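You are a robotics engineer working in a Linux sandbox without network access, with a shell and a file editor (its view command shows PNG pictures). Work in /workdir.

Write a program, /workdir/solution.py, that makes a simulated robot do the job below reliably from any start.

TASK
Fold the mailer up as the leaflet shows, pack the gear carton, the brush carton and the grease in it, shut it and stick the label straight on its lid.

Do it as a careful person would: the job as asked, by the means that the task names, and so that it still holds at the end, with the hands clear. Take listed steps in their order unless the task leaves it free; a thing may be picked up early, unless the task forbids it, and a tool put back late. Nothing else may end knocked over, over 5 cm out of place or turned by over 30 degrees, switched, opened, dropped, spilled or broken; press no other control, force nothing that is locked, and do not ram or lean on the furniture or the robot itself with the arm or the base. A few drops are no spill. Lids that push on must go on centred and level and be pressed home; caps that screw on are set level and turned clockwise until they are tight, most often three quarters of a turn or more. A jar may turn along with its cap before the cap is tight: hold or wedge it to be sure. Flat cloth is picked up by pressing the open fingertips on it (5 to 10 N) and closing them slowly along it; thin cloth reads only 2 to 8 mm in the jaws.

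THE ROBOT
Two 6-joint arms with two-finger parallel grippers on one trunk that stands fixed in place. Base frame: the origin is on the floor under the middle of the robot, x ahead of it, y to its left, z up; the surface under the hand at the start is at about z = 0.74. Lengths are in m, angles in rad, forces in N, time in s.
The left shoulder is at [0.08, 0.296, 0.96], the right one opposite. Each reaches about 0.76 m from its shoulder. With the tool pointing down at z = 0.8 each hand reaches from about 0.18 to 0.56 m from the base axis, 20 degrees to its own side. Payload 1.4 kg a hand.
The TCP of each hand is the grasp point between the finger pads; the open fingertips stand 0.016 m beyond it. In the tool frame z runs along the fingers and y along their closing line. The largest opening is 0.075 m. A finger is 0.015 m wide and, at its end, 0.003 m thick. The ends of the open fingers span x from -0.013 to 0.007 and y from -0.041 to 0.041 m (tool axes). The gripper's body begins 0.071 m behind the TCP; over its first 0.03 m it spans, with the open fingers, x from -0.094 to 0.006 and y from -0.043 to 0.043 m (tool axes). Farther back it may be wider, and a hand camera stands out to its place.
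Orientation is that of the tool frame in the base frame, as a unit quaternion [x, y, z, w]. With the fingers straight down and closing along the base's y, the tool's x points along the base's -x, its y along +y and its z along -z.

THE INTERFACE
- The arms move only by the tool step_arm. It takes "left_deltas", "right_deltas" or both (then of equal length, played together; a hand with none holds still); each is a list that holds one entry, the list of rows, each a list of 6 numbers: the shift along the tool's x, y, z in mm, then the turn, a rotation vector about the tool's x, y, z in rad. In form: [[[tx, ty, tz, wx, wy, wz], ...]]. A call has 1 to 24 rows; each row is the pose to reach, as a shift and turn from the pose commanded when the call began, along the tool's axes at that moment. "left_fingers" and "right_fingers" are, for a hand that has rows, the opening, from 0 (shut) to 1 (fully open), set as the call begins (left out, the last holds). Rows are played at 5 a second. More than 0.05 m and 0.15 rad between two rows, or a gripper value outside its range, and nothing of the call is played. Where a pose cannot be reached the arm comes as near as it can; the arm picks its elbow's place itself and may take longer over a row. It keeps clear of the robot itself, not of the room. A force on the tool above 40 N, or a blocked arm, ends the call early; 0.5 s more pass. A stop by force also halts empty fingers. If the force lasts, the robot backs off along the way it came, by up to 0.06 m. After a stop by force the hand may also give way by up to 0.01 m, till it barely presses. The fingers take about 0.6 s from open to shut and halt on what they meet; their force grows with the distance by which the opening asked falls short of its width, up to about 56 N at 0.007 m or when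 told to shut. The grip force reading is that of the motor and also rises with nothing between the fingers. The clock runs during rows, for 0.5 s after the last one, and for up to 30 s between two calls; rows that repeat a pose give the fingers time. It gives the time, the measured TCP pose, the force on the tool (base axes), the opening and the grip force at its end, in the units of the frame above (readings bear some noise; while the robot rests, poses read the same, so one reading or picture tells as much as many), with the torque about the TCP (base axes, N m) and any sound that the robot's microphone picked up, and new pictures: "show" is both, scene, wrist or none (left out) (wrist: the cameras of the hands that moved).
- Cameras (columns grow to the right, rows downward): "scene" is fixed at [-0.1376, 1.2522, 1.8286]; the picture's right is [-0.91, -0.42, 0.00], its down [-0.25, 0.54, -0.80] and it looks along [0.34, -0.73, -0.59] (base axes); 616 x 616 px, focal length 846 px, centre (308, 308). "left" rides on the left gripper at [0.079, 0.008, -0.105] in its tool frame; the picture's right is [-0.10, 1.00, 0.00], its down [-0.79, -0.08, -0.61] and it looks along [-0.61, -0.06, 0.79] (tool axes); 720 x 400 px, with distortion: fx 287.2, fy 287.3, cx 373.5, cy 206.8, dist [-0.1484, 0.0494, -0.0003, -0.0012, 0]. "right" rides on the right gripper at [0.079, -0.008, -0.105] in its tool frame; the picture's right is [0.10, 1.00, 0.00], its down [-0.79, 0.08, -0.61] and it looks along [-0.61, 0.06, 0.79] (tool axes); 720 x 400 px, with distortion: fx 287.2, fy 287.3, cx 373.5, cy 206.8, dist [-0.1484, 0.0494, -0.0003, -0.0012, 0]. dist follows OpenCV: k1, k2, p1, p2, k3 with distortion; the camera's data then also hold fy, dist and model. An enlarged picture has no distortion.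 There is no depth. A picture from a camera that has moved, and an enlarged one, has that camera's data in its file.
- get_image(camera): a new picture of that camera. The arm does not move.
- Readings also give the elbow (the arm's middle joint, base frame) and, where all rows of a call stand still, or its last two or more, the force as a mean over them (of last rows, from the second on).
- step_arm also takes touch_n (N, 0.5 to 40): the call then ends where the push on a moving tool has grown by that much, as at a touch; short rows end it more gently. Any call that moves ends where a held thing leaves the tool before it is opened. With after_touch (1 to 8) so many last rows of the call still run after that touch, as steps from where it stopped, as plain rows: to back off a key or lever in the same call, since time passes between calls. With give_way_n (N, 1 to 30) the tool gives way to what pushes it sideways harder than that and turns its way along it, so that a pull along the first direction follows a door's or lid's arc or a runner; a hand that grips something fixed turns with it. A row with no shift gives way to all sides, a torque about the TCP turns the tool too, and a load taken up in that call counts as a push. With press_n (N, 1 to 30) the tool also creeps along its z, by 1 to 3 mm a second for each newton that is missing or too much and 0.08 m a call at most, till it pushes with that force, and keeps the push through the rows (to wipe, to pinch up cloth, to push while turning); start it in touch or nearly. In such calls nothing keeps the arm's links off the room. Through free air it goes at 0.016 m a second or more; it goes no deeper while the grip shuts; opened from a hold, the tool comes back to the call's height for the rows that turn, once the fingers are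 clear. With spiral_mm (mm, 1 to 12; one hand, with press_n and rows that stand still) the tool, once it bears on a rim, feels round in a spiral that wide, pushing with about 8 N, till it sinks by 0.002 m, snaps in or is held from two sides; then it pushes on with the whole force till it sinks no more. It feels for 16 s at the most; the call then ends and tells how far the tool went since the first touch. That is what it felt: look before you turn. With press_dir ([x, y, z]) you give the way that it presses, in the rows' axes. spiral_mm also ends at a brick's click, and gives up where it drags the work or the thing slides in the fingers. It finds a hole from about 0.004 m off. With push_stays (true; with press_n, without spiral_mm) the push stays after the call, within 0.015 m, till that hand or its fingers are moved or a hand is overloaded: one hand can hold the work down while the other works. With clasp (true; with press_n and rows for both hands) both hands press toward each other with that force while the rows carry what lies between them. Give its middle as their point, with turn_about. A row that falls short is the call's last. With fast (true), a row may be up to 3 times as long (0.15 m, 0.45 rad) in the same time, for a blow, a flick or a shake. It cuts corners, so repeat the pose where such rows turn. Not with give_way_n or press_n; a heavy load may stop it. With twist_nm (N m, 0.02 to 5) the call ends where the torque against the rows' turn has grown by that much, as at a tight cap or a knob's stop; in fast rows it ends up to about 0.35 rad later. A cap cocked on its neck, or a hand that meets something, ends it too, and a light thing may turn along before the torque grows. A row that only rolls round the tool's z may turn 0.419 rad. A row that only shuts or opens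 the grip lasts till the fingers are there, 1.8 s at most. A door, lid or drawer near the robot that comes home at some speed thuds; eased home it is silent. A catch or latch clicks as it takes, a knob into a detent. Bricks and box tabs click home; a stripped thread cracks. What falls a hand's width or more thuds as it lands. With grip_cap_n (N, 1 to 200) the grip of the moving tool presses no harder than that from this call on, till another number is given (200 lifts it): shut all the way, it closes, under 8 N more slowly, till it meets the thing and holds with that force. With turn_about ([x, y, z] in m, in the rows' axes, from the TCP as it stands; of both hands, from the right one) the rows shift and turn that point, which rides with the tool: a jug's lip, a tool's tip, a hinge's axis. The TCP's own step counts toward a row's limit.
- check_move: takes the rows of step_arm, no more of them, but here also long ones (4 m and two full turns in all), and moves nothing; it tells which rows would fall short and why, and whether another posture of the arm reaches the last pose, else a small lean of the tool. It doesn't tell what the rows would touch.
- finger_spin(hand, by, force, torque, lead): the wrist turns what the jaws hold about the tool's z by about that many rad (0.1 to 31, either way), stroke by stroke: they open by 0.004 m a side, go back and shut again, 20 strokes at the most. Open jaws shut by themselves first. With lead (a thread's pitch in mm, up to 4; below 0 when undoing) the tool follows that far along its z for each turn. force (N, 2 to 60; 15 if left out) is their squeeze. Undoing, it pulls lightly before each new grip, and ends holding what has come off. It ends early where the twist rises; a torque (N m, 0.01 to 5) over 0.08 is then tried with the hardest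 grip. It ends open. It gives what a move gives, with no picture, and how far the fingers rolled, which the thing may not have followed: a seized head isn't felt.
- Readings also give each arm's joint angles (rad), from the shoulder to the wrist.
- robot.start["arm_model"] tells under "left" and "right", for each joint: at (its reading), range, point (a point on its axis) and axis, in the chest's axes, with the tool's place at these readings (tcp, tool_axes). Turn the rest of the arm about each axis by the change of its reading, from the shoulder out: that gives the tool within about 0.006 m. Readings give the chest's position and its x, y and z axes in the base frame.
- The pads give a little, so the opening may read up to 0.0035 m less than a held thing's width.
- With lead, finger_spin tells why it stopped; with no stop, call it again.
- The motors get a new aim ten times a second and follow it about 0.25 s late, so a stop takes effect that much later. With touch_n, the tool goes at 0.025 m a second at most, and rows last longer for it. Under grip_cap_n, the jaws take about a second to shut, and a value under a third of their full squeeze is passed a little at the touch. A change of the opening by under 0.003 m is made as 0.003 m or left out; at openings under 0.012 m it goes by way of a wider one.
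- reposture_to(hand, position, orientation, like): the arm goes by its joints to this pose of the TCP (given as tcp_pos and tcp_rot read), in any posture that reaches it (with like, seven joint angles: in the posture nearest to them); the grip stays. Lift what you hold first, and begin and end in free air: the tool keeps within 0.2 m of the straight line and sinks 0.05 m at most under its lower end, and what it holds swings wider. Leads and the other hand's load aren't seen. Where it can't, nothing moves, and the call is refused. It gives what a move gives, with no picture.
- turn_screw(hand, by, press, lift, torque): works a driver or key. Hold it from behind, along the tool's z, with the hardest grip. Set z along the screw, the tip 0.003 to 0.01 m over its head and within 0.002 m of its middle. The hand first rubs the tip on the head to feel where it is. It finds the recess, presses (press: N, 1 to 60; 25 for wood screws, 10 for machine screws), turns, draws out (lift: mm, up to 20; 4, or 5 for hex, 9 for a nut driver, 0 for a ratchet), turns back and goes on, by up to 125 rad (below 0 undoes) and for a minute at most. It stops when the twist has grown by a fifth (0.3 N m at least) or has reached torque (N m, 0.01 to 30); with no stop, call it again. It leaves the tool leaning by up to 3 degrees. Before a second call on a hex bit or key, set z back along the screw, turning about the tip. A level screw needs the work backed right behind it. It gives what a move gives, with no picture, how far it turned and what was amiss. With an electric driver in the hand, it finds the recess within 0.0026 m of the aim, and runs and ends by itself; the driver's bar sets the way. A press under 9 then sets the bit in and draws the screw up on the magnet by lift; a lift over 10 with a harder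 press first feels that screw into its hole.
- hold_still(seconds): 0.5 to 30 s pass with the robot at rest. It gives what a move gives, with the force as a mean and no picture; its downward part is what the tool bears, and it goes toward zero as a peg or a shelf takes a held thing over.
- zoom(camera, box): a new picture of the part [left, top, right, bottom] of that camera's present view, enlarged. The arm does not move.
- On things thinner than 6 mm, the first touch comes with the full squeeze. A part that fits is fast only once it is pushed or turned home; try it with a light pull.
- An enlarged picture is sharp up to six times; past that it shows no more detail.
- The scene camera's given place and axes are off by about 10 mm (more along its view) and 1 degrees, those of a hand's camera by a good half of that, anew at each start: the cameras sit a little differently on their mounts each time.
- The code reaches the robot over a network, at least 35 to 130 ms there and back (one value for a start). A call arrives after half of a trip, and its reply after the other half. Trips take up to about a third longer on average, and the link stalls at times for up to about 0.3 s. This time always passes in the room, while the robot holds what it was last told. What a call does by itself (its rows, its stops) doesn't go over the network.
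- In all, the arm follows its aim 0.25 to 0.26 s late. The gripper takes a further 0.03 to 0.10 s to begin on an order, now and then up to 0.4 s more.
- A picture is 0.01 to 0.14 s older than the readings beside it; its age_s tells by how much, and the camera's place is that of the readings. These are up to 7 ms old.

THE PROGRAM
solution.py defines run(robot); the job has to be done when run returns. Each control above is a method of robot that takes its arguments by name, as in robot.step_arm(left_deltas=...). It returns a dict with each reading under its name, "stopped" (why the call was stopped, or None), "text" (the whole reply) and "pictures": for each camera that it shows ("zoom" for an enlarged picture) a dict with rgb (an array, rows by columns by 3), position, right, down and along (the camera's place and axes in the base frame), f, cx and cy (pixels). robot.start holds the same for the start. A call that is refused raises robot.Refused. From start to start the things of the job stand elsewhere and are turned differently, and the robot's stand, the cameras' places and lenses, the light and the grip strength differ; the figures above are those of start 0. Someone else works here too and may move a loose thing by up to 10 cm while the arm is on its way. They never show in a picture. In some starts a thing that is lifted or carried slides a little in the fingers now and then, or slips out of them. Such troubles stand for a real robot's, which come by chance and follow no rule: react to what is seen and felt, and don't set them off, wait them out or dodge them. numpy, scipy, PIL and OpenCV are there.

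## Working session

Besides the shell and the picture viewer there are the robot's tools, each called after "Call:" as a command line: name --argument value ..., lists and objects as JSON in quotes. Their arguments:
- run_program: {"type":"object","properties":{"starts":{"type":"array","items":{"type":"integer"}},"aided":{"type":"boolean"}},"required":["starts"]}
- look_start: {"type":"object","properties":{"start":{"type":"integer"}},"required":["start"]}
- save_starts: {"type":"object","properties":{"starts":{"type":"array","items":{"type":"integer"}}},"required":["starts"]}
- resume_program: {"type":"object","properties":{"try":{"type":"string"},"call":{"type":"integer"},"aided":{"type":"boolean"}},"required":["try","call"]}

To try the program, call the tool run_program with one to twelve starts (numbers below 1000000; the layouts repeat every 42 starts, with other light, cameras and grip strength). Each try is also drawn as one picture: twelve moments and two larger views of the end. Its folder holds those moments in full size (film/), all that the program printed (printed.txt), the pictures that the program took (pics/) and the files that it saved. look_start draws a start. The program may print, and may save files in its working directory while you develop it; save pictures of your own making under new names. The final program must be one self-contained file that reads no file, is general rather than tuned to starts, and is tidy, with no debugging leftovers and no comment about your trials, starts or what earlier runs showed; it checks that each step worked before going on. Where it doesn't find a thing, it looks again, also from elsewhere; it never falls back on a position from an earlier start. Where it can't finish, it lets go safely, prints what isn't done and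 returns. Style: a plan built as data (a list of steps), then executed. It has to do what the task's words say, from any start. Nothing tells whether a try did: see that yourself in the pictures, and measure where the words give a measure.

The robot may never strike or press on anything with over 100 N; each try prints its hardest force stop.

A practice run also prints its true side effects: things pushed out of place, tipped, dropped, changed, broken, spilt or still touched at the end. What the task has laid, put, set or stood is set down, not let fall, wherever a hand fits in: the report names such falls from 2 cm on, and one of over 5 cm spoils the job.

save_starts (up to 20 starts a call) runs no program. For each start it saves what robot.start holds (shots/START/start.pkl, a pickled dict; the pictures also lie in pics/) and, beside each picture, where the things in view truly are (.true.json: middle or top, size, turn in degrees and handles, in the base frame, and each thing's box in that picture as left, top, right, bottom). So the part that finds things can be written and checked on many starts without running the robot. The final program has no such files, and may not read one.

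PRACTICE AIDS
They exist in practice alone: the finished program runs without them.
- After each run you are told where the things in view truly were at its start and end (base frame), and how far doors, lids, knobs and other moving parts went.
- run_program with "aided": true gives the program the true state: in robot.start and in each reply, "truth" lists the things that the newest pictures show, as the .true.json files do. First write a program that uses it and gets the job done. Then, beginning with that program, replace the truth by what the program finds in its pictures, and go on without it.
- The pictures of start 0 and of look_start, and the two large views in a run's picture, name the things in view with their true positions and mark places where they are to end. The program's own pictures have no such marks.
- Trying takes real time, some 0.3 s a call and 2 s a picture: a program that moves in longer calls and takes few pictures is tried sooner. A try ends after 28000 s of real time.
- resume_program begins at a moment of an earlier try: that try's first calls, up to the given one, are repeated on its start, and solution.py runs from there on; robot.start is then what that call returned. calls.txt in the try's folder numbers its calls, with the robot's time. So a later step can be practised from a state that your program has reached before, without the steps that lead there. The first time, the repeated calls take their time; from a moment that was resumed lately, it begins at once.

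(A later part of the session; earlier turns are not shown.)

```bash
cd /workdir; cat src/a_math.py src/b_card.py src/c_view.py
```

```text
import re
from collections import namedtuple
from contextlib import suppress
from copy import copy
from functools import partial
from itertools import combinations

import cv2
import numpy as np
from scipy.ndimage import minimum_filter
from scipy.spatial.transform import Rotation

MM = 1e-3
HANDS = ("left", "right")
UP = np.array([0.0, 0.0, 1.0])
BENCH = 0.74


def other_hand(name):
    return HANDS[1 - HANDS.index(name)]


# ---------------------------------------------------------------- poses

def turn(vector):
    """Rotation matrix of a rotation vector."""
    return cv2.Rodrigues(np.asarray(vector, float))[0]


def rotvec(matrix):
    return Rotation.from_matrix(matrix).as_rotvec()


def pose(position=(0, 0, 0), rotation=None):
    out = np.eye(4)
    out[:3, 3] = position
    if rotation is not None:
        out[:3, :3] = rotation
    return out


def inverse(frame):
    return pose(-frame[:3, :3].T @ frame[:3, 3], frame[:3, :3].T)


def apply(frame, points):
    return np.asarray(points, float) @ frame[:3, :3].T + frame[:3, 3]


def nudge(six):
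    """Pose made of a shift and a rotation vector."""
    return pose(six[:3], turn(six[3:]))


def twist(frame):
    return np.r_[frame[:3, 3], rotvec(frame[:3, :3])]


def hinge(point, axis, angle):
    rotation = turn(np.asarray(axis, float) * angle)
    return pose(point - rotation @ point, rotation)


def blend(a, b, share):
    step = rotvec(a[:3, :3].T @ b[:3, :3])
    return pose(a[:3, 3] + share * (b[:3, 3] - a[:3, 3]), a[:3, :3] @ turn(step * share))


def unit(vector):
    vector = np.asarray(vector, float)
    return vector / np.linalg.norm(vector, axis=-1, keepdims=True)


def flat_pose(x, y, yaw, z=0.0):
    return pose([x, y, z], turn(UP * yaw))


def heading(frame):
    return np.arctan2(frame[1, 0], frame[0, 0])


def wrap(angle, period=2 * np.pi):
    return (angle + period / 2) % period - period / 2


class Chain:
    """Kinematics of one arm in the base frame."""

    def __init__(self, model, chest):
        self.used = [k for k, axis in enumerate(model["axis"]) if np.any(axis)]
        self.axis = unit(np.array(model["axis"])[self.used] @ chest[:3, :3].T)
        self.point = apply(chest, np.array(model["point"])[self.used])
        self.at = np.array(model["at"])[self.used]
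        self.low, self.high = np.array(model["range"])[self.used].T
        u, _, vt = np.linalg.svd(np.array(model["tool_axes"]).T)
        self.tool = chest @ pose(model["tcp"], u @ vt)

    def forward(self, q):
        """Tool pose, and a point on and the direction of each joint's axis."""
        frame, points, axes = np.eye(4), [], []
        for point, axis, angle in zip(self.point, self.axis, q - self.at):
            points.append(apply(frame, point))
            axes.append(frame[:3, :3] @ axis)
            frame = frame @ hinge(point, axis, angle)
        return frame @ self.tool, np.array(points), np.array(axes)

    def solve(self, target, q):
        """Joint angles near q for a tool pose, and their distance from the joints' ends."""
        q = np.array(q, float)
        for _ in range(40):
            tool, points, axes = self.forward(q)
            error = np.r_[target[:3, 3] - tool[:3, 3], 0.2 * rotvec(target[:3, :3] @ tool[:3, :3].T)]
            if np.linalg.norm(error) < 2e-5:
                return q, min((q - self.low).min(), (self.high - q).min())
            jacobian = np.vstack([np.cross(axes, tool[:3, 3] - points).T, 0.2 * axes.T])
            step = np.linalg.solve(jacobian.T @ jacobian + 1e-5 * np.eye(6), jacobian.T @ error)
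            q += step * min(1.0, 0.4 / np.abs(step).max())
        return q, -1.0


# ---------------------------------------------------------------- the mailer's cutting pattern
# Box frame: x to the box's right, y from its front to its back, z up, origin in the middle of the floor panel.

CARD = 2.8 * MM
HALF_LENGTH, HALF_DEPTH, WALL = 93.2, 56.5, 58.0


def _mirror(points, sx=1, sy=1):
    points = [(sx * x, sy * y) for x, y in points]
    return points if sx * sy > 0 else points[::-1]


def _symmetric(right_half):
    return right_half + _mirror(right_half, sx=-1)


def _pattern():
    """name: (parent, point on the crease, crease axis, outline), in mm, outlines anticlockwise."""
    notch = [(9.3 * np.sin(a), -113.9 + 9.3 * np.cos(a)) for a in np.linspace(0.15, np.pi / 2, 5)]
    ear = [(90, 59.4), (136.8, 59.4), (141, 63.6), (141, 96.4), (116.6, 110.3), (90, 112)]
    outer = [(93.2, -56.5), (97.5, -57.5), (151.3, -57.5), (151.3, 57.5), (97.5, 57.5), (93.2, 56.5)]
    top = [(151.3, -53.5), (158.1, -53.2), (158.1, 53.2), (151.3, 53.5)]
    tabs = [(212.3, -50.5), (212.3, -40.2), (215.2, -38.5), (215.2, -20.5), (212.3, -18.6)]
    inner = [(158.1, -53.2)] + tabs + _mirror(tabs, sy=-1) + [(158.1, 53.2)]
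    wing = [(82.2, 117.1), (89.2, 118.2), (97.9, 122), (106.3, 128.4), (114.5, 137.8), (122.6, 149.2),
            (130.5, 163.1), (130.5, 199.9), (82.2, 217.3)]
    tuck = [(77.2, 224.2), (77.2, 253.2), (75.8, 261.9), (70.8, 269.4), (63.7, 274.1), (54.5, 275.5)]
    panels = {
        "floor": (None, None, None, _symmetric([(93.2, -56.5), (93.2, 56.5)])),
        "front": ("floor", (0, -56.5), (-1, 0), _symmetric(notch + [(90, -113.9), (90, -56.5)])),
        "back": ("floor", (0, 56.5), (1, 0), _symmetric([(90, 56.5), (90, 114.5)])),
        "lid": ("back", (0, 114.5), (1, 0), _symmetric([(82.2, 114.5), (82.2, 224.2)])),
        "tuck": ("lid", (0, 224.2), (1, 0), _symmetric(tuck)),
    }
    for s, side in ((1, "right"), (-1, "left")):
        axis = (0, -s)
        panels[side + " front ear"] = ("front", (90 * s, 0), axis, _mirror(ear, s, -1))
        panels[side + " back ear"] = ("back", (90 * s, 0), axis, _mirror(ear, s))
        panels[side + " outer"] = ("floor", (93.2 * s, 0), axis, _mirror(outer, s))
        panels[side + " top"] = (side + " outer", (151.3 * s, 0), axis, _mirror(top, s))
        panels[side + " inner"] = (side + " top", (158.1 * s, 0), axis, _mirror(inner, s))
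        panels[side + " wing"] = ("lid", (82.2 * s, 0), axis, _mirror(wing, s))
    return panels


PANELS = _pattern()
CREASES = [name for name in PANELS if name != "floor"]
SLOTS = [_mirror([(83.8, 17.8), (88.3, 17.8), (88.3, 41.3), (83.8, 41.3)], sx, sy)
         for sx in (1, -1) for sy in (1, -1)]


def panel_frames(angles):
    """For crease angles in degrees: each panel's map from the flat pattern to the box frame."""
    frames = {"floor": np.eye(4)}
    for name in CREASES:
        parent, point, axis, _ = PANELS[name]
        fold = hinge(np.r_[point, 0] * MM, np.r_[axis, 0], np.radians(angles.get(name, 0.0)))
        frames[name] = frames[parent] @ fold
    return frames


def _inside(outline, points):
    """Which of these 2-D points lie within the polygon."""
    a = np.asarray(outline, float)
    b = np.roll(a, -1, 0)
    x, y = points[:, :1], points[:, 1:2]
    rise = np.where(b[:, 1] == a[:, 1], 1e-9, b[:, 1] - a[:, 1])
    crossing = ((a[:, 1] > y) != (b[:, 1] > y)) & (x < a[:, 0] + (y - a[:, 1]) * (b[:, 0] - a[:, 0]) / rise)
    return crossing.sum(1) % 2 == 1


def _edge_samples(outline, spacing):
    """Points along a polygon and their outward normals."""
    a = np.asarray(outline, float)
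    points, normals = [], []
    for p, q in zip(a, np.roll(a, -1, 0)):
        count = int(np.linalg.norm(q - p) / spacing)
        for k in range(count):
            points.append(p + (q - p) * (k + 0.5) / count)
            normals.append(unit([q[1] - p[1], p[0] - q[0]]))
    return np.reshape(points, (-1, 2)), np.reshape(normals, (-1, 2))


def _blank_rim(spacing=4.0):
    """The flat blank's free edges, slots included, on its upper face."""
    points, normals = [], []
    for *_, outline in PANELS.values():
        p, n = _edge_samples(outline, spacing)
        free = ~np.any([_inside(other[3], p + gap * n) for other in PANELS.values() for gap in (1, 4, 7)], 0)
        points.append(p[free])
        normals.append(n[free])
    for slot in SLOTS:
        p, n = _edge_samples(slot, spacing)
        points.append(p)
        normals.append(-n)
    points, normals = np.vstack(points), np.vstack(normals)
    return np.c_[points * MM, np.full(len(points), CARD / 2)], np.c_[normals, np.zeros(len(points))]


RIM_POINTS, RIM_NORMALS = _blank_rim()


def _pattern_map():
    """The flat pattern in cells of 1 mm, holding each panel's number."""
    cells = np.full((600, 600), -1, np.int32)
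    for number, (*_, outline) in enumerate(PANELS.values()):
        cv2.fillPoly(cells, [np.round((np.array(outline) + 299.5) * 16).astype(np.int32)], number, shift=4)
    return cells


PATTERN = _pattern_map()


def card_hides(frames, eye, points, spare=1.0 * MM):
    """Which points lie behind a panel as seen from the eye, and farther than spare from its plane."""
    stack = np.array([frames[name] for name in PANELS])
    axes, origins = stack[:, :3, :3], stack[:, None, :3, 3]
    near, far = (eye - origins) @ axes, (points - origins) @ axes
    through = (near[..., 2] * far[..., 2] < 0) & (np.abs(far[..., 2]) > spare)
    share = near[..., 2:] / np.where(through[..., None], near[..., 2:] - far[..., 2:], 1)
    cells = ((near + share * (far - near))[..., :2] / MM + 300).clip(0, 599).astype(int)
    return (through & (PATTERN[cells[..., 1], cells[..., 0]] == np.arange(len(stack))[:, None])).any(0)


# ---------------------------------------------------------------- pictures

class View:
    """One picture with its lens; frame is the camera's pose (x right, y down, z along)."""

    def __init__(self, picture):
        self.rgb = np.asarray(picture["rgb"])
        self.f = np.array([picture["f"], picture.get("fy", picture["f"])], float)
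        self.centre = np.array([picture["cx"], picture["cy"]], float) - 0.5
        self.dist = np.asarray(picture.get("dist", np.zeros(5)), float)
        u, _, vt = np.linalg.svd(np.array([picture["right"], picture["down"], picture["along"]]).T)
        self.frame = pose(picture["position"], u @ vt)
        self.smooth = cv2.GaussianBlur(self.rgb.astype(np.float32), (0, 0), 0.6)

    def pixels(self, local):
        """Pixels of points given in the camera's axes; nan where the lens can't see them."""
        xy = local[..., :2] / np.maximum(local[..., 2:], 1e-3)
        x, y = xy[..., 0], xy[..., 1]
        r2 = x * x + y * y
        k1, k2, p1, p2, k3 = self.dist
        gain = 1 + r2 * (k1 + r2 * (k2 + r2 * k3))
        bent = np.stack([x * gain + 2 * p1 * x * y + p2 * (r2 + 2 * x * x),
                         y * gain + 2 * p2 * x * y + p1 * (r2 + 2 * y * y)], -1)
        return np.where((local[..., 2:] > 0.02) & (r2[..., None] < 4), bent * self.f + self.centre, np.nan)

    def project(self, points, frame=None):
        return self.pixels(apply(inverse(self.frame if frame is None else frame), points))

    def rays(self, pixels):
        """Directions of these pixels in the camera's axes."""
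        lens = np.array([[self.f[0], 0, self.centre[0]], [0, self.f[1], self.centre[1]], [0, 0, 1]])
        stop = (cv2.TERM_CRITERIA_COUNT, 30, 0)
        xy = cv2.undistortPointsIter(np.reshape(pixels, (-1, 1, 2)).astype(float), lens, self.dist, None, None, stop)
        return np.c_[xy.reshape(-1, 2), np.ones(len(xy))]

    def holds(self, pixels, margin=2):
        rows, columns = self.rgb.shape[:2]
        u, v = np.nan_to_num(pixels[..., 0], nan=-99), np.nan_to_num(pixels[..., 1], nan=-99)
        return (u > margin) & (u < columns - 1 - margin) & (v > margin) & (v < rows - 1 - margin)

    def colours(self, pixels):
        """Colours at a 2-D array of pixels."""
        grid = np.nan_to_num(pixels, nan=-99).astype(np.float32)
        return cv2.remap(self.smooth, grid[..., 0], grid[..., 1], cv2.INTER_LINEAR)


def is_card(rgb):
    r, g, b = np.moveaxis(rgb, -1, 0)
    return (r > 1.03 * g) & (r < 1.6 * g) & (g > 1.08 * b) & (r > 1.22 * b) & (r < 2.6 * b) & (r > 45)


def is_bench(rgb):
    r, g, b = np.moveaxis(rgb, -1, 0)
    return (g > 1.12 * r) & (g > 0.98 * b)


def find_rim(view, frame, reach):
    """Matches of the flat blank's rim for a camera pose in the box frame: points, image normals, found pixels."""
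    at = view.project(RIM_POINTS, frame)
    tangent = view.project(RIM_POINTS + np.cross(UP, RIM_NORMALS) * MM, frame) - at
    seen = view.holds(at, 4) & np.isfinite(tangent).all(1)
    if seen.sum() < 10:
        return np.zeros((0, 3)), np.zeros((0, 2)), np.zeros((0, 2))
    at, tangent = at[seen], unit(tangent[seen])
    normal = np.c_[-tangent[:, 1], tangent[:, 0]]
    steps = np.arange(-reach - 3, reach + 3.01, 0.5)
    strip = view.colours(at[:, None] + steps[None, :, None] * normal[:, None])
    red = strip[..., 0]
    drop = np.zeros_like(red)
    drop[:, 1:-1] = red[:, :-2] - red[:, 2:]
    card, bench = is_card(strip), is_bench(strip)
    fits = np.zeros_like(card)
    fits[:, 6:-6] = card[:, 2:-10] & (bench[:, 10:-2] | bench[:, 12:] | bench[:, 8:-4])
    score = drop * fits * (1 - 0.5 * np.abs(steps) / (reach + 3))
    best = score.argmax(1).clip(1, len(steps) - 2)
    k = np.arange(len(at))
    before, peak, after = drop[k, best - 1], drop[k, best], drop[k, best + 1]
    good = (score[k, best] > 5) & (peak >= before) & (peak >= after)
    offset = steps[best] + 0.25 * (before - after) / np.minimum(before - 2 * peak + after, -1e-3)
    return RIM_POINTS[seen][good], normal[good], (at + offset[:, None] * normal)[good]


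def fit_camera(view, frame, reaches=(8, 4, 2, 2)):
    """The camera's pose in the box frame from the flat blank's rim: pose, covariance, quality."""
    for reach in reaches:
        points, normal, found = find_rim(view, frame, reach)
        if len(points) < 30:
            return frame, None, 0.0
        for _ in range(4):
            def misfit(six):
                return np.nan_to_num(((view.project(points, frame @ nudge(six)) - found) * normal).sum(1))
            r = misfit(np.zeros(6))
            jacobian = np.stack([(misfit(e * 1e-5) - r) / 1e-5 for e in np.eye(6)], 1)
            weighted = jacobian.T / (1 + (r / max(reach / 4, 0.4)) ** 2) / 0.4 ** 2
            damping = np.diag([1e4] * 3 + [1e3] * 3) * reach ** 2
            frame = frame @ nudge(-np.linalg.solve(weighted @ jacobian + damping, weighted @ r))
    return frame, np.linalg.inv(weighted @ jacobian + np.eye(6)), float((np.abs(r) < 0.6).sum())


def top_view(view, frame, z, origin, shape, cell):
    """The picture laid on the level plane at height z; rows run along y, columns along x."""
    rows, columns = np.indices(shape)
    points = np.stack([origin[0] + columns * cell, origin[1] + rows * cell, np.full(shape, z)], -1)
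    at = view.project(points, frame)
    return view.colours(at), view.holds(at)


def search_blank(view, frame, keep=3):
    """Likely poses of the flat blank on the bench, best first."""
    cell, half = 0.008, 42
    origin = np.array([-0.25, -0.75])
    rgb, seen = top_view(view, frame, BENCH, origin, (190, 160), cell)
    card, bench = (is_card(rgb) & seen).astype(np.float32), (is_bench(rgb) & seen).astype(np.float32)
    found = []
    for yaw in np.radians(np.arange(0, 360, 5)):
        shape = np.zeros((2 * half + 1,) * 2, np.uint8)
        for *_, outline in PANELS.values():
            corners = np.array(outline) * MM @ turn(UP * yaw)[:2, :2].T / cell + half
            cv2.fillPoly(shape, [np.round(corners * 16).astype(np.int32)], 1, shift=4)
        ring = cv2.dilate(shape, np.ones((7, 7), np.uint8)) - shape
        score = cv2.matchTemplate(card - bench, shape - ring.astype(np.float32), cv2.TM_CCORR)
        _, top, _, (column, row) = cv2.minMaxLoc(score)
        found.append((top, yaw, origin + (np.array([column, row]) + half) * cell))
    chosen = []
    for top, yaw, place in sorted(found, key=lambda f: -f[0]):
        if top > 300 and all(abs(wrap(yaw - heading(other))) > 0.15 for other in chosen):
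            chosen.append(flat_pose(*place, yaw, BENCH + CARD / 2))
    return chosen[:keep]


def lock_on_blank(view, frame, blank=None):
    """Camera pose in the box frame, from a guess of the blank's pose or else by search; None if it isn't seen."""
    best = (None, None, 0.0)
    if blank is not None:
        best = fit_camera(view, inverse(blank) @ frame, (12, 8, 4, 2, 2))
    if not rim_agrees(view, *best):
        for guess in search_blank(view, frame):
            fit = fit_camera(view, inverse(guess) @ frame, (20, 15, 12, 8, 4, 2, 2))
            best = max(best, fit, key=lambda f: f[2])
    return best[:2] if rim_agrees(view, *best) else None


def rim_agrees(view, frame, covariance, quality):
    """Whether a fit explains nearly all of the rim that is in the open."""
    if covariance is None or quality < 70:
        return False
    inner = view.project(RIM_POINTS - 0.004 * RIM_NORMALS, frame)
    outer = view.project(RIM_POINTS + 0.004 * RIM_NORMALS, frame)
    seen = view.holds(inner) & view.holds(outer)
    inner, outer = view.colours(inner[None])[0], view.colours(outer[None])[0]
    return quality > 0.6 * (seen & (is_card(inner) | is_bench(inner)) & (is_card(outer) | is_bench(outer))).sum()
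```

```bash
cd /workdir; cat src/d_arm.py src/f_hand.py
```

```text
# ---------------------------------------------------------------- the arms and their errors
# The motors' readings miss the real hand by millimetres and degrees. Each arm gets a model of that:
# joint offsets, sag, small shifts of each joint's axis and of the camera, fitted to pictures of the blank.

TIP = pose([-0.001, 0, 0.016])
DEG = np.pi / 180
ERROR_MEAN = np.r_[np.zeros(6), np.array([0, 0.03, 0.015, 0.28, 0.46, 0]) * DEG,
                   0, 0, -0.002, 0, -0.85 * DEG, 0, np.zeros(36)]
ERROR_SPREAD = np.r_[0.01, 0.01, 0.012, 0.06, 0.035, 0.045, np.array([1e-3, 0.02, 0.02, 0.06, 0.08, 1e-3]) * DEG,
                     0.014, 0.005, 0.003, 0.004, 0.005, 0.01,
                     np.ravel([[shift * MM] * 3 + [6e-4] * 3 for shift in (0.3, 1.8, 2.2, 0.5, 0.6)]),
                     [0.0045] * 3, [0.004] * 3]
PLAY = np.array([0, 0, 0, 0.1, 0.07, 0]) * DEG
STIFFNESS = np.array([80.0, 80, 80, 10, 10, 10])
FRICTION = np.array([0.13, 0.23, 0.18, 0.1, 0.25, 0.18]) * DEG
NO_PUSH = np.zeros(3)


class Failed(Exception):
    """A step did not work out."""


class Arm:
    def __init__(self, name, start):
        self.name = name
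        self.side = 1 if name == "left" else -1
        chest = pose(start["chest position"], turn(rotvec(np.array(start["chest axes"]).T)))
        self.chain = Chain(start["arm_model"][name], chest)
        self.real = Chain(start["arm_model"][name], chest)
        self.linkage = Linkage(self.chain)
        self.take_reading(start)
        self.mount = inverse(self.read) @ View(start["pictures"][name]).frame
        self.set_errors(ERROR_MEAN.copy())
        self.resync()

    def take_reading(self, reply):
        rotation = Rotation.from_quat(reply[self.name + "_tcp_rot"]).as_matrix()
        self.read = pose(reply[self.name + "_tcp_pos"], rotation)
        self.q = self.chain.solve(self.read, np.array(reply[self.name + "_joint angles"])[self.chain.used])[0]
        self.width = reply[self.name + "_gripper_width"]

    def resync(self):
        """Take the present pose for the commanded one."""
        self.command, self.q_command, self.q_aim, self.lead = self.read, self.q, self.q, np.zeros(6)
        self.aim, self.push = self.tip, NO_PUSH

    def set_errors(self, errors):
        self.errors = errors
        frame = np.eye(4)
        for k, (point, axis) in enumerate(zip(self.chain.point, self.chain.axis)):
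            frame = frame @ pose(point) @ nudge(errors[12 + 6 * k:18 + 6 * k]) @ pose(-point)
            self.real.point[k], self.real.axis[k] = apply(frame, point), frame[:3, :3] @ axis
            frame = frame @ hinge(point, axis, errors[k])
        self.real.tool = frame @ self.chain.tool @ TIP
        self.camera = inverse(TIP) @ self.mount @ nudge(errors[-6:])

    def weight_torques(self, q):
        tool, points, axes = self.chain.forward(q)
        centres = [(points[k] + points[k + 1]) / 2 for k in (1, 2, 3)] + [points[5], apply(tool, [-0.04, 0, -0.1])]
        torques = np.zeros(6)
        for k, (centre, mass) in enumerate(zip(centres, (1.2, 1.0, 0.45, 0.4, 0.7)), 2):
            lever = centre - points[:k]
            torques[:k] -= 9.81 * mass * (axes[:k, 0] * lever[:, 1] - axes[:k, 1] * lever[:, 0])
        return torques

    def sag(self, q):
        torques = self.weight_torques(q)
        return self.errors[6:12] * torques + PLAY * np.tanh(torques / 0.05)

    def tip_at(self, q):
        """Real pose of the fingertips' middle for these joint readings."""
        return self.real.forward(q + self.sag(q))[0]

    @property
    def strain(self):
        """The joints' torques against what the hand touches."""
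        return STIFFNESS * (self.q_command - self.lead - self.q)

    @property
    def tip(self):
        return self.tip_at(self.q - self.errors[6:12] * self.strain)

    @property
    def posture(self):
        """The real joint angles."""
        return self.q + self.errors[:6] + self.sag(self.q)

    def levers(self, q):
        """Joint torques for each newton at the fingertips."""
        tool, points, axes = self.chain.forward(q)
        return np.cross(axes, apply(tool, TIP[:3, 3]) - points)

    @property
    def force(self):
        """The force with which the fingertips push, from the joints' give."""
        weights = 1 / (STIFFNESS * FRICTION.clip(0.2 * DEG))
        return np.linalg.lstsq(self.levers(self.q) * weights[:, None], self.strain * weights, rcond=None)[0]

    def joints_for(self, tip, near):
        """Joint readings that bring the real fingertips to this pose, and their margin to the joints' ends."""
        q, margin = self.real.solve(tip, near)
        return q - self.sag(q), margin

    def order(self, q, push):
        """The tool pose to command next, leading the joints by their friction and by their give under the push."""
        self.lead = np.clip(self.lead + 2 * (q - self.q_aim), -FRICTION, FRICTION)
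        self.q_aim, self.aim, self.push = q, self.tip_at(q), push
        self.q_command = q + self.lead + (1 / STIFFNESS + self.errors[6:12]) * (self.levers(q) @ push)
        self.command = self.chain.forward(self.q_command)[0]
        return self.command

    def camera_model(self, q):
        """The real camera pose, with its derivatives (in its own axes) by the errors and by the joints."""
        tip, points, axes = self.real.forward(q + self.sag(q))
        frame = tip @ self.camera
        back, lever = frame[:3, :3].T, frame[:3, 3] - points
        joints = np.vstack([back @ np.cross(axes, lever).T, back @ axes.T])
        columns = [joints, joints * self.weight_torques(q)]
        link = np.eye(3)
        for k in range(6):
            columns.append(np.block([[back @ link, back @ np.cross(link.T, lever[k]).T],
                                     [np.zeros((3, 3)), back @ link]]))
            link = turn(axes[k] * (q[k] - self.chain.at[k] + self.errors[k])) @ link
        return frame, np.hstack(columns + [np.eye(6)]), joints


class Survey:
    """Fits both arms' errors, the scene camera's pose and the blank's places to all sightings of the flat blank."""

    def __init__(self, arms, scene_frame):
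        self.arms, self.given = arms, scene_frame
        self.scene_error = np.zeros(6)
        self.places, self.sightings = [], []

    @property
    def scene(self):
        return self.given @ nudge(self.scene_error)

    def blank(self, index=-1):
        return flat_pose(*self.places[index], BENCH + CARD / 2)

    def new_place(self, frame):
        self.places.append(np.r_[frame[:2, 3], heading(frame)])

    def add(self, camera, in_box, covariance):
        q = self.arms[camera].q.copy() if camera in HANDS else None
        self.sightings.append((camera, q, len(self.places) - 1, in_box, covariance))

    def solve(self, rounds=3):
        n = len(ERROR_MEAN)
        slots = {"left": slice(0, n), "right": slice(n, 2 * n), "scene": slice(2 * n, 2 * n + 6)}
        spread = np.r_[ERROR_SPREAD, ERROR_SPREAD, [0.01] * 3, [0.012] * 3, np.ones(3 * len(self.places))]
        for _ in range(rounds):
            x = np.r_[self.arms["left"].errors, self.arms["right"].errors, self.scene_error, np.ravel(self.places)]
            normal = np.diag(spread ** -2)
            pull = normal @ (np.r_[ERROR_MEAN, ERROR_MEAN, np.zeros(6), np.ravel(self.places)] - x)
            for camera, q, place, in_box, covariance in self.sightings:
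                jacobian = np.zeros((6, len(x)))
                noise = covariance + np.diag([3e-4] * 3 + [6e-4] * 3) ** 2
                if camera == "scene":
                    frame, jacobian[:, slots[camera]] = self.scene, np.eye(6)
                else:
                    frame, jacobian[:, slots[camera]], joints = self.arms[camera].camera_model(q)
                    noise = noise + (joints * (np.array([1.6, 0.4, 0.1, 0.7, 0.4, 0.3]) * 1e-3) ** 2) @ joints.T
                blank, back = self.blank(place), frame[:3, :3].T
                first = 2 * n + 6 + 3 * place
                jacobian[:3, first:first + 2] = -back[:, :2]
                jacobian[:, first + 2] = -np.r_[back @ np.cross(UP, frame[:3, 3] - blank[:3, 3]), back @ UP]
                error = twist(inverse(frame) @ blank @ in_box)
                weight = np.linalg.inv(noise)
                if len(self.sightings) > 8 and np.linalg.norm(error[:3]) < 0.015:
                    weight /= 1 + error @ weight @ error / 40
                normal += jacobian.T @ weight @ jacobian
                pull += jacobian.T @ weight @ error
            x += np.linalg.solve(normal, pull)
            for name in HANDS:
                self.arms[name].set_errors(x[slots[name]])
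            self.scene_error, self.places = x[slots["scene"]], list(x[2 * n + 6:].reshape(-1, 3))
        self.covariance = np.linalg.inv(normal)
        for arm in self.arms.values():
            arm.aim = arm.tip_at(arm.q_aim)


def tool_axes(facing, lean=0.0, towards=0.0):
    """Fingers down with the camera looking to the heading facing, then the tips leant out to a heading (degrees)."""
    upright = turn(UP * facing * DEG) @ np.diag([-1.0, 1.0, -1.0])
    return turn(np.array([np.sin(towards * DEG), -np.cos(towards * DEG), 0]) * lean * DEG) @ upright


def waypoints(path):
    """A path as a list of (pose, push)."""
    return [point if isinstance(point, tuple) else (point, NO_PUSH)
            for point in (path if isinstance(path, list) else [path])]


class Rig:
    """The robot, driven by real fingertip poses."""

    def __init__(self, robot):
        self.robot = robot
        self.arms = {name: Arm(name, robot.start) for name in HANDS}
        self.reply, self.clicks = robot.start, 0

    def note(self, reply):
        self.reply = reply
        self.clicks += reply["text"].count("click")
        for arm in self.arms.values():
            arm.take_reading(reply)
        return reply

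    def look(self, camera):
        return View(self.robot.get_image(camera=camera)["pictures"][camera])

    def zoom(self, camera, box):
        return View(self.robot.zoom(camera=camera, box=[int(v) for v in box])["pictures"]["zoom"])

    def rows(self, paths, pace):
        """Each hand's joints and push, row by row, with a pause at sharp corners, which the arms would cut."""
        paths = {name: waypoints(path) for name, path in paths.items()}
        last = {name: (self.arms[name].aim, self.arms[name].push) for name in paths}
        joints = {name: self.arms[name].q_aim for name in paths}
        rows, speeds = [], {name: np.zeros(3) for name in paths}
        for k in range(max(len(path) for path in paths.values())):
            goal = {name: path[min(k, len(path) - 1)] for name, path in paths.items()}
            count = 1
            for name in paths:
                step = twist(inverse(last[name][0]) @ goal[name][0])
                needs = (np.linalg.norm(step[:3]) / pace, np.linalg.norm(step[3:]) / min(0.11, 10 * pace),
                         np.linalg.norm(goal[name][1] - last[name][1]) / 2.5)
                count = max(count, int(np.ceil(max(needs) - 0.05)))
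            before, speeds = speeds, {name: (goal[name][0] - last[name][0])[:3, 3] / count for name in paths}
            if any(np.linalg.norm(old) > 0.011 and old @ new < 0.7 * np.linalg.norm(old) * np.linalg.norm(new)
                   for old, new in zip(before.values(), speeds.values())):
                rows.append(rows[-1])
            for share in np.arange(1, count + 1) / count:
                row = {}
                for name in paths:
                    (a, push_a), (b, push_b) = last[name], goal[name]
                    joints[name], margin = self.arms[name].joints_for(blend(a, b, share), joints[name])
                    if margin < 0.03:
                        raise Failed(f"the {name} hand can't reach {np.round(b[:3, 3], 3)}")
                    row[name] = joints[name], push_a + share * (push_b - push_a)
                rows.append(row)
            last = goal
        return rows

    def move(self, paths, pace=0.03, fingers=None, rest=1, carrying=False, **options):
        """Follow lists of fingertip poses, each with a push if need be, at pace metres a row.
        Card that brushes both fingers passes for a held thing; unless carrying, its leaving stops nothing."""
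        rows, brushes = self.rows(paths, pace), 4
        rows += [rows[-1]] * rest
        for name, width in (fingers or {}).items():
            options[name + "_fingers"] = float(np.clip(width / 0.075, 0, 1))
        while rows:
            size = int(np.ceil(len(rows) / np.ceil(len(rows) / 24)))
            for name in rows[0]:
                arm = self.arms[name]
                origin = inverse(arm.command)
                deltas = [twist(origin @ arm.order(*row[name])) for row in rows[:size]]
                options[name + "_deltas"] = [np.round(np.array(deltas) / [MM, MM, MM, 1, 1, 1], 5).tolist()]
            reply = self.note(self.robot.step_arm(**options))
            stop = reply["stopped"] or ("a hand fell short of its path" if "out of reach" in reply["text"] else "")
            if stop:
                idle = {name: (arm.aim, arm.push) for name, arm in self.arms.items() if name not in paths}
                for arm in self.arms.values():
                    arm.resync()
                row = re.search(r"row (\d+)", stop)
                if carrying or not row or "left the tool" not in stop or not brushes:
                    raise Failed(stop)
                size, brushes = max(int(row.group(1)) - 1, 0), brushes - 1
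                goal = {name: (self.arms[name].tip_at(q), push) for name, (q, push) in rows[size].items()}
                self.move({**goal, **idle}, 0.02, rest=0)
            rows = rows[size:]
        return reply

    def wait(self, seconds):
        self.note(self.robot.hold_still(seconds=seconds))

    def settle(self, name, target, push):
        """Bring a hand onto the target in spite of the joints' friction: along its push, if it has one."""
        arm = self.arms[name]
        for _ in range(3):
            miss = (target - arm.tip)[:3, 3]
            if push.any():
                miss = unit(push) * np.clip(miss @ unit(push), -0.006, 0.006)
            if np.linalg.norm(miss) < 0.8 * MM:
                break
            self.move({name: (pose(arm.aim[:3, 3] + miss, target[:3, :3]), push)}, 0.007)


# ---------------------------------------------------------------- moves at the box
# One hand works and the other holds. Moves are written for the box's right side, in mm in the box frame with
# z above the bench; a Cast gives them to the real hands and mirrors them for the left side.

WORKER, HOLDER = "worker", "holder"
CORNER = (6, 0)
ON_CARD = (0.0005, 0.007)
MIRROR = np.diag([-1.0, 1, 1, 1])


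class Move:
    """Paths of the hands, with the pace and the options to play them by. Card and lean tell how the mailer is
    folded and tilted at their end; span is the opening that a good grip then reads. An exact move is corrected
    till it arrives, a firm one must meet resistance, and one with clicks is left out once so many were heard."""

    def __init__(self, paths, pace=0.03, fingers=None, card=None, lean=None, dwell=0.0,
                 exact=False, firm=False, span=None, clicks=None, **options):
        self.paths = {name: waypoints(path) for name, path in paths.items()}
        self.pace, self.fingers, self.card, self.lean, self.dwell = pace, fingers or {}, card or {}, lean, dwell
        self.exact, self.firm, self.span, self.clicks, self.options = exact, firm, span, clicks, options


class Cast(namedtuple("Cast", "worker side")):
    """The hand that works, and whether the moves are played as written (1) or mirrored (-1)."""

    def hand(self, role):
        return self.worker if role == WORKER else other_hand(self.worker)

    def angles(self, angles):
        swap = {"left": "right", "right": "left"} if self.side < 0 else {}
        return {" ".join(swap.get(word, word) for word in name.split()): angle for name, angle in angles.items()}

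    def tip(self, tip):
        return tip if self.side > 0 else MIRROR @ tip @ np.diag([1.0, -1, 1, 1])

    def moves(self, moves):
        cast = [copy(move) for move in moves]
        for move in cast:
            move.paths = {self.hand(role): [(self.tip(tip), push * [self.side, 1, 1]) for tip, push in path]
                          for role, path in move.paths.items()}
            move.fingers = {self.hand(role): width for role, width in move.fingers.items()}
            move.card = self.angles(move.card)
        return cast


CASTS = [Cast(hand, side) for hand in HANDS for side in (1, -1)]


def _shut_fingers():
    """Points on the shut fingers in the fingertip frame."""
    sections = np.array([(0, -5, 6, 2.5), (30, -36, 8, 6), (48, -52, 8, 14), (66, -95, 8, 24), (87, -95, 8, 24)])
    points = []
    for up in np.r_[0:30:1.5, 30:88:4]:
        x0, x1, thick = (np.interp(up, sections[:, 0], sections[:, k]) for k in (1, 2, 3))
        points += [(x, y, -up) for x in np.linspace(x0, x1, 4) for y in (0, thick, -thick)]
    return np.array(points) * MM


SHUT_FINGERS = _shut_fingers()


def hand_axes(facing, pitch=0.0, roll=0.0):
    """Tool axes in the box frame. Facing 0 looks to the back, 90 to the left; pitch leans the fingertips
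    the way the hand faces, roll to the left of that."""
    upright = turn(UP * (90 + facing) * DEG) @ np.diag([-1.0, 1.0, -1.0])
    return upright @ turn([-roll * DEG, 0, 0]) @ turn([0, -pitch * DEG, 0])


def hand_at(x, y, z, axes, point=(0, 0)):
    """Fingertip pose in the box frame that puts this point of the fingertips at the place."""
    return pose(np.array([x, y, z]) * MM - UP * CARD / 2, hand_axes(*axes)) @ pose([-point[0] * MM, -point[1] * MM, 0])


def behind(frame, panel, spot, edge, axes):
    """Fingertip pose at which the shut fingers touch a panel's outer face. The tips aim at a spot of the flat
    pattern, or nearer to the edge beyond it where the edge would else meet the fingers high up."""
    for x, y in np.linspace(spot, edge, 30):
        tip = pose(apply(frame, [x * MM, y * MM, 0]), hand_axes(*axes))
        points = apply(inverse(frame) @ tip, SHUT_FINGERS)
        depth = np.where(_inside(PANELS[panel][3], points[:, :2] / MM), points[:, 2], -1.0)
        if SHUT_FINGERS[depth.argmax(), 2] > -23 * MM:
            break
    tip[:3, 3] -= frame[:3, 2] * (depth.max() + CARD / 2)
    return tip


def shifted(tip, x, y, z):
    return pose(np.array([x, y, z]) * MM) @ tip


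def raised(tip, rise):
    return shifted(tip, 0, 0, rise)


def press(newtons):
    return np.array([0.0, 0.0, -newtons])


def slack(path):
    return [tip for tip, _ in path]


def spring_back(peak):
    """The angle that a crease keeps after being folded to this one."""
    return 0.6 * (peak - 8)


def tilted(y, angle):
    """The box tilted about a line on the bench that runs across it."""
    return hinge(np.array([0, y * MM, -CARD / 2]), [1, 0, 0], angle * DEG)


def arc(angles, crease, contact, first, last, force=0.0, grip=0.0):
    """Path that folds a crease from one angle to another by pushing on a panel.
    While the panel is low, a push toward the crease keeps its edge from sliding down the finger."""
    panel, spot, edge, stances = contact
    path = []
    for angle in np.linspace(first, last, int(np.ceil(abs(last - first) / 8)) + 1):
        frame = panel_frames({**angles, crease: angle})[panel]
        axes = [np.interp(angle, list(stances), values) for values in zip(*stances.values())]
        inward = np.cross(frame[:3, :3] @ np.r_[PANELS[crease][2], 0], frame[:3, 2])
        push = force * frame[:3, 2] + grip * max(np.cos(angle * DEG), 0) * inward
        path.append((behind(frame, panel, spot, edge, axes), push))
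    return path


# ---------------------------------------------------------------- ways to hold the mailer

class Hold:
    """Take and leave give a hold's moves; effort is its cost to the router when it's taken just to carry."""
    roles, effort, tip = (HOLDER,), 1.0, None

    def carry(self, shifts):
        """Take the mailer through these shifts of its frame, just off the bench."""
        path = [raised(shift @ self.tip, 6) for shift in [np.eye(4)] + shifts]
        return Move({HOLDER: path + [shifts[-1] @ self.tip]}, 0.012, carrying=True)


class Bridge(Hold):
    """A pinch on the floor's card between two slots, with the fingertips' corners in the slots."""
    effort = 1.5

    def __init__(self, x):
        self.tip = hand_at(x + 0.8, 0, 0.5, (-90, 32, 0), CORNER)

    def take(self, angles):
        down = raised(self.tip, 1.5)
        return [Move({HOLDER: [raised(down, 70), raised(down, 8)]}, fingers={HOLDER: 0.055}, grip_cap_n=200),
                Move({HOLDER: raised(down, 4)}, 0.004, exact=True),
                Move({HOLDER: [down, (down, press(6))]}, 0.005),
                Move({HOLDER: (down, press(6))}, fingers={HOLDER: 0.0}, span=(0.031, 0.037), grip_cap_n=35, rest=8),
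                Move({HOLDER: self.tip})]

    def leave(self, angles):
        return [Move({HOLDER: self.tip}, fingers={HOLDER: 0.05}, grip_cap_n=200, rest=2),
                Move({HOLDER: [raised(self.tip, 10), raised(self.tip, 70)]}, 0.02)]


class Pin(Hold):
    """Both fingertips press the card on the bench; the press builds up in stages."""

    def __init__(self, tip, width):
        self.tip, self.width = tip, width

    def take(self, angles):
        return [Move({HOLDER: [raised(self.tip, 80), raised(self.tip, 8)]}, fingers={HOLDER: self.width}, grip_cap_n=200),
                Move({HOLDER: self.tip}, 0.006, rest=0)] \
            + [Move({HOLDER: (self.tip, press(force))}, 0.006, firm=True) for force in (5, 10, 15)]

    def leave(self, angles):
        return [Move({HOLDER: [self.tip, raised(self.tip, 8)]}, 0.006), Move({HOLDER: raised(self.tip, 80)})]


class WallPinch(Hold):
    """A pinch on the front wall, which stands the box firmly on the bench."""
    effort = 0.8
    tip = hand_at(-52, -HALF_DEPTH, 37, (-90, 30, 0))

    def take(self, angles):
        over = shifted(self.tip, 0, -50 * np.cos(angles["front"] * DEG), 0)
        return [Move({HOLDER: [raised(over, 80), raised(over, 30)]}, fingers={HOLDER: 0.032}, grip_cap_n=200),
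                Move({HOLDER: over}, 0.01),
                Move({HOLDER: [blend(over, self.tip, 0.5), self.tip]}, 0.002, {HOLDER: 0.0}, {"front": 90}, span=ON_CARD, rest=4),
                Move({HOLDER: (self.tip, press(8))}, 0.005)]

    def leave(self, angles):
        return [Move({HOLDER: self.tip}), Move({HOLDER: self.tip}, fingers={HOLDER: 0.028}, rest=2),
                Move({HOLDER: [raised(self.tip, 30), raised(self.tip, 80)]}, 0.02)]


class TuckPinch(Hold):
    """A pinch on the tuck flap of the upright lid."""
    tip = hand_at(-35, HALF_DEPTH, 190, (-90, 35, 0))

    def bent(self, bend):
        return self.riding({"back": 90, "lid": -bend / 8, "tuck": bend})

    def riding(self, angles):
        return panel_frames(angles)["tuck"] @ inverse(panel_frames({"back": 90})["tuck"]) @ self.tip

    def take(self, angles):
        over = pose(self.riding(angles)[:3, 3], self.tip[:3, :3])
        return [Move({HOLDER: [shifted(over, -50, 0, 35), shifted(over, -25, 0, 15)]}, fingers={HOLDER: 0.05}, grip_cap_n=200),
                Move({HOLDER: over}, 0.012),
                Move({HOLDER: [blend(over, self.tip, 0.5), self.tip]}, 0.004, {HOLDER: 0.0}, {"lid": 0, "tuck": 0},
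                     span=ON_CARD, rest=4),
                Move({HOLDER: (self.tip, press(4))}, 0.005)]

    def leave(self, angles):
        tip = self.bent(angles["tuck"] if angles["tuck"] > 15 else 0)
        return [Move({HOLDER: tip}, 0.012), Move({HOLDER: tip}, fingers={HOLDER: 0.03}, rest=2),
                Move({HOLDER: [tip @ pose([0, 0, -0.06]), shifted(tip, -90, -40, 30)]}, 0.02)]


class Backstop(Hold):
    """A finger behind the back wall, so that the box can be pushed from the front."""
    tip = hand_at(0, HALF_DEPTH + 7, 30, (-90, 30, 0), (0, -21))

    def take(self, angles):
        way = [shifted(self.tip, -150, 15, 90), shifted(self.tip, -40, 15, 30), shifted(self.tip, 0, 8, 0)]
        return [Move({HOLDER: way}, 0.02, {HOLDER: 0.042}, grip_cap_n=200), Move({HOLDER: self.tip}, 0.004)]

    def leave(self, angles):
        return [Move({HOLDER: [shifted(self.tip, 0, 12, 10), shifted(self.tip, -150, 15, 90)]}, 0.02)]

    def bracing(self, path):
        """The worker's path, with the holder pushing back from behind the box."""
        path = waypoints(path)
        return {WORKER: path, HOLDER: [(self.tip, np.array([0, -push[1], 0])) for _, push in path]}


class Clasp(Hold):
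    """Both hands' shut fingers on the ends of the closed box, to slide it."""
    roles = (WORKER, HOLDER)
    tip = hand_at(97.5, 0, 22, (0, 20, 22))

    def paths(self, stages):
        """Both hands' paths through stages of (the box's shift, mm out, mm up, squeeze)."""
        return {role: [(shift @ cast.tip(shifted(self.tip, out, 0, up)), shift[:3, 0] * -cast.side * squeeze)
                       for shift, out, up, squeeze in stages]
                for role, cast in ((WORKER, Cast("right", 1)), (HOLDER, Cast("left", -1)))}

    def take(self, angles):
        return [Move(self.paths([(np.eye(4), 25, 60, 0), (np.eye(4), 12, 0, 0)]), 0.02, {WORKER: 0.0, HOLDER: 0.0}),
                Move(self.paths([(np.eye(4), 0, 0, 0), (np.eye(4), 0, 0, 4)]), 0.005)]

    def carry(self, shifts):
        return Move(self.paths([(shift, 0, 0, 4) for shift in shifts]), 0.008)

    def leave(self, angles):
        return [Move(self.paths([(np.eye(4), 0, 0, 0), (np.eye(4), 15, 0, 0), (np.eye(4), 25, 60, 0)]), 0.012)]


BRIDGES = [Bridge(86), Bridge(-86)]
FLOOR_PIN = Pin(hand_at(-30, 29, 3, (-90, 35, 0), CORNER), 0.044)
FLAP_PIN = Pin(hand_at(-190, 0, 3, (0, 15, 0), CORNER), 0.036)
WALL_PINCH, TUCK_PINCH, BACKSTOP, CLASP = WallPinch(), TuckPinch(), Backstop(), Clasp()
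```

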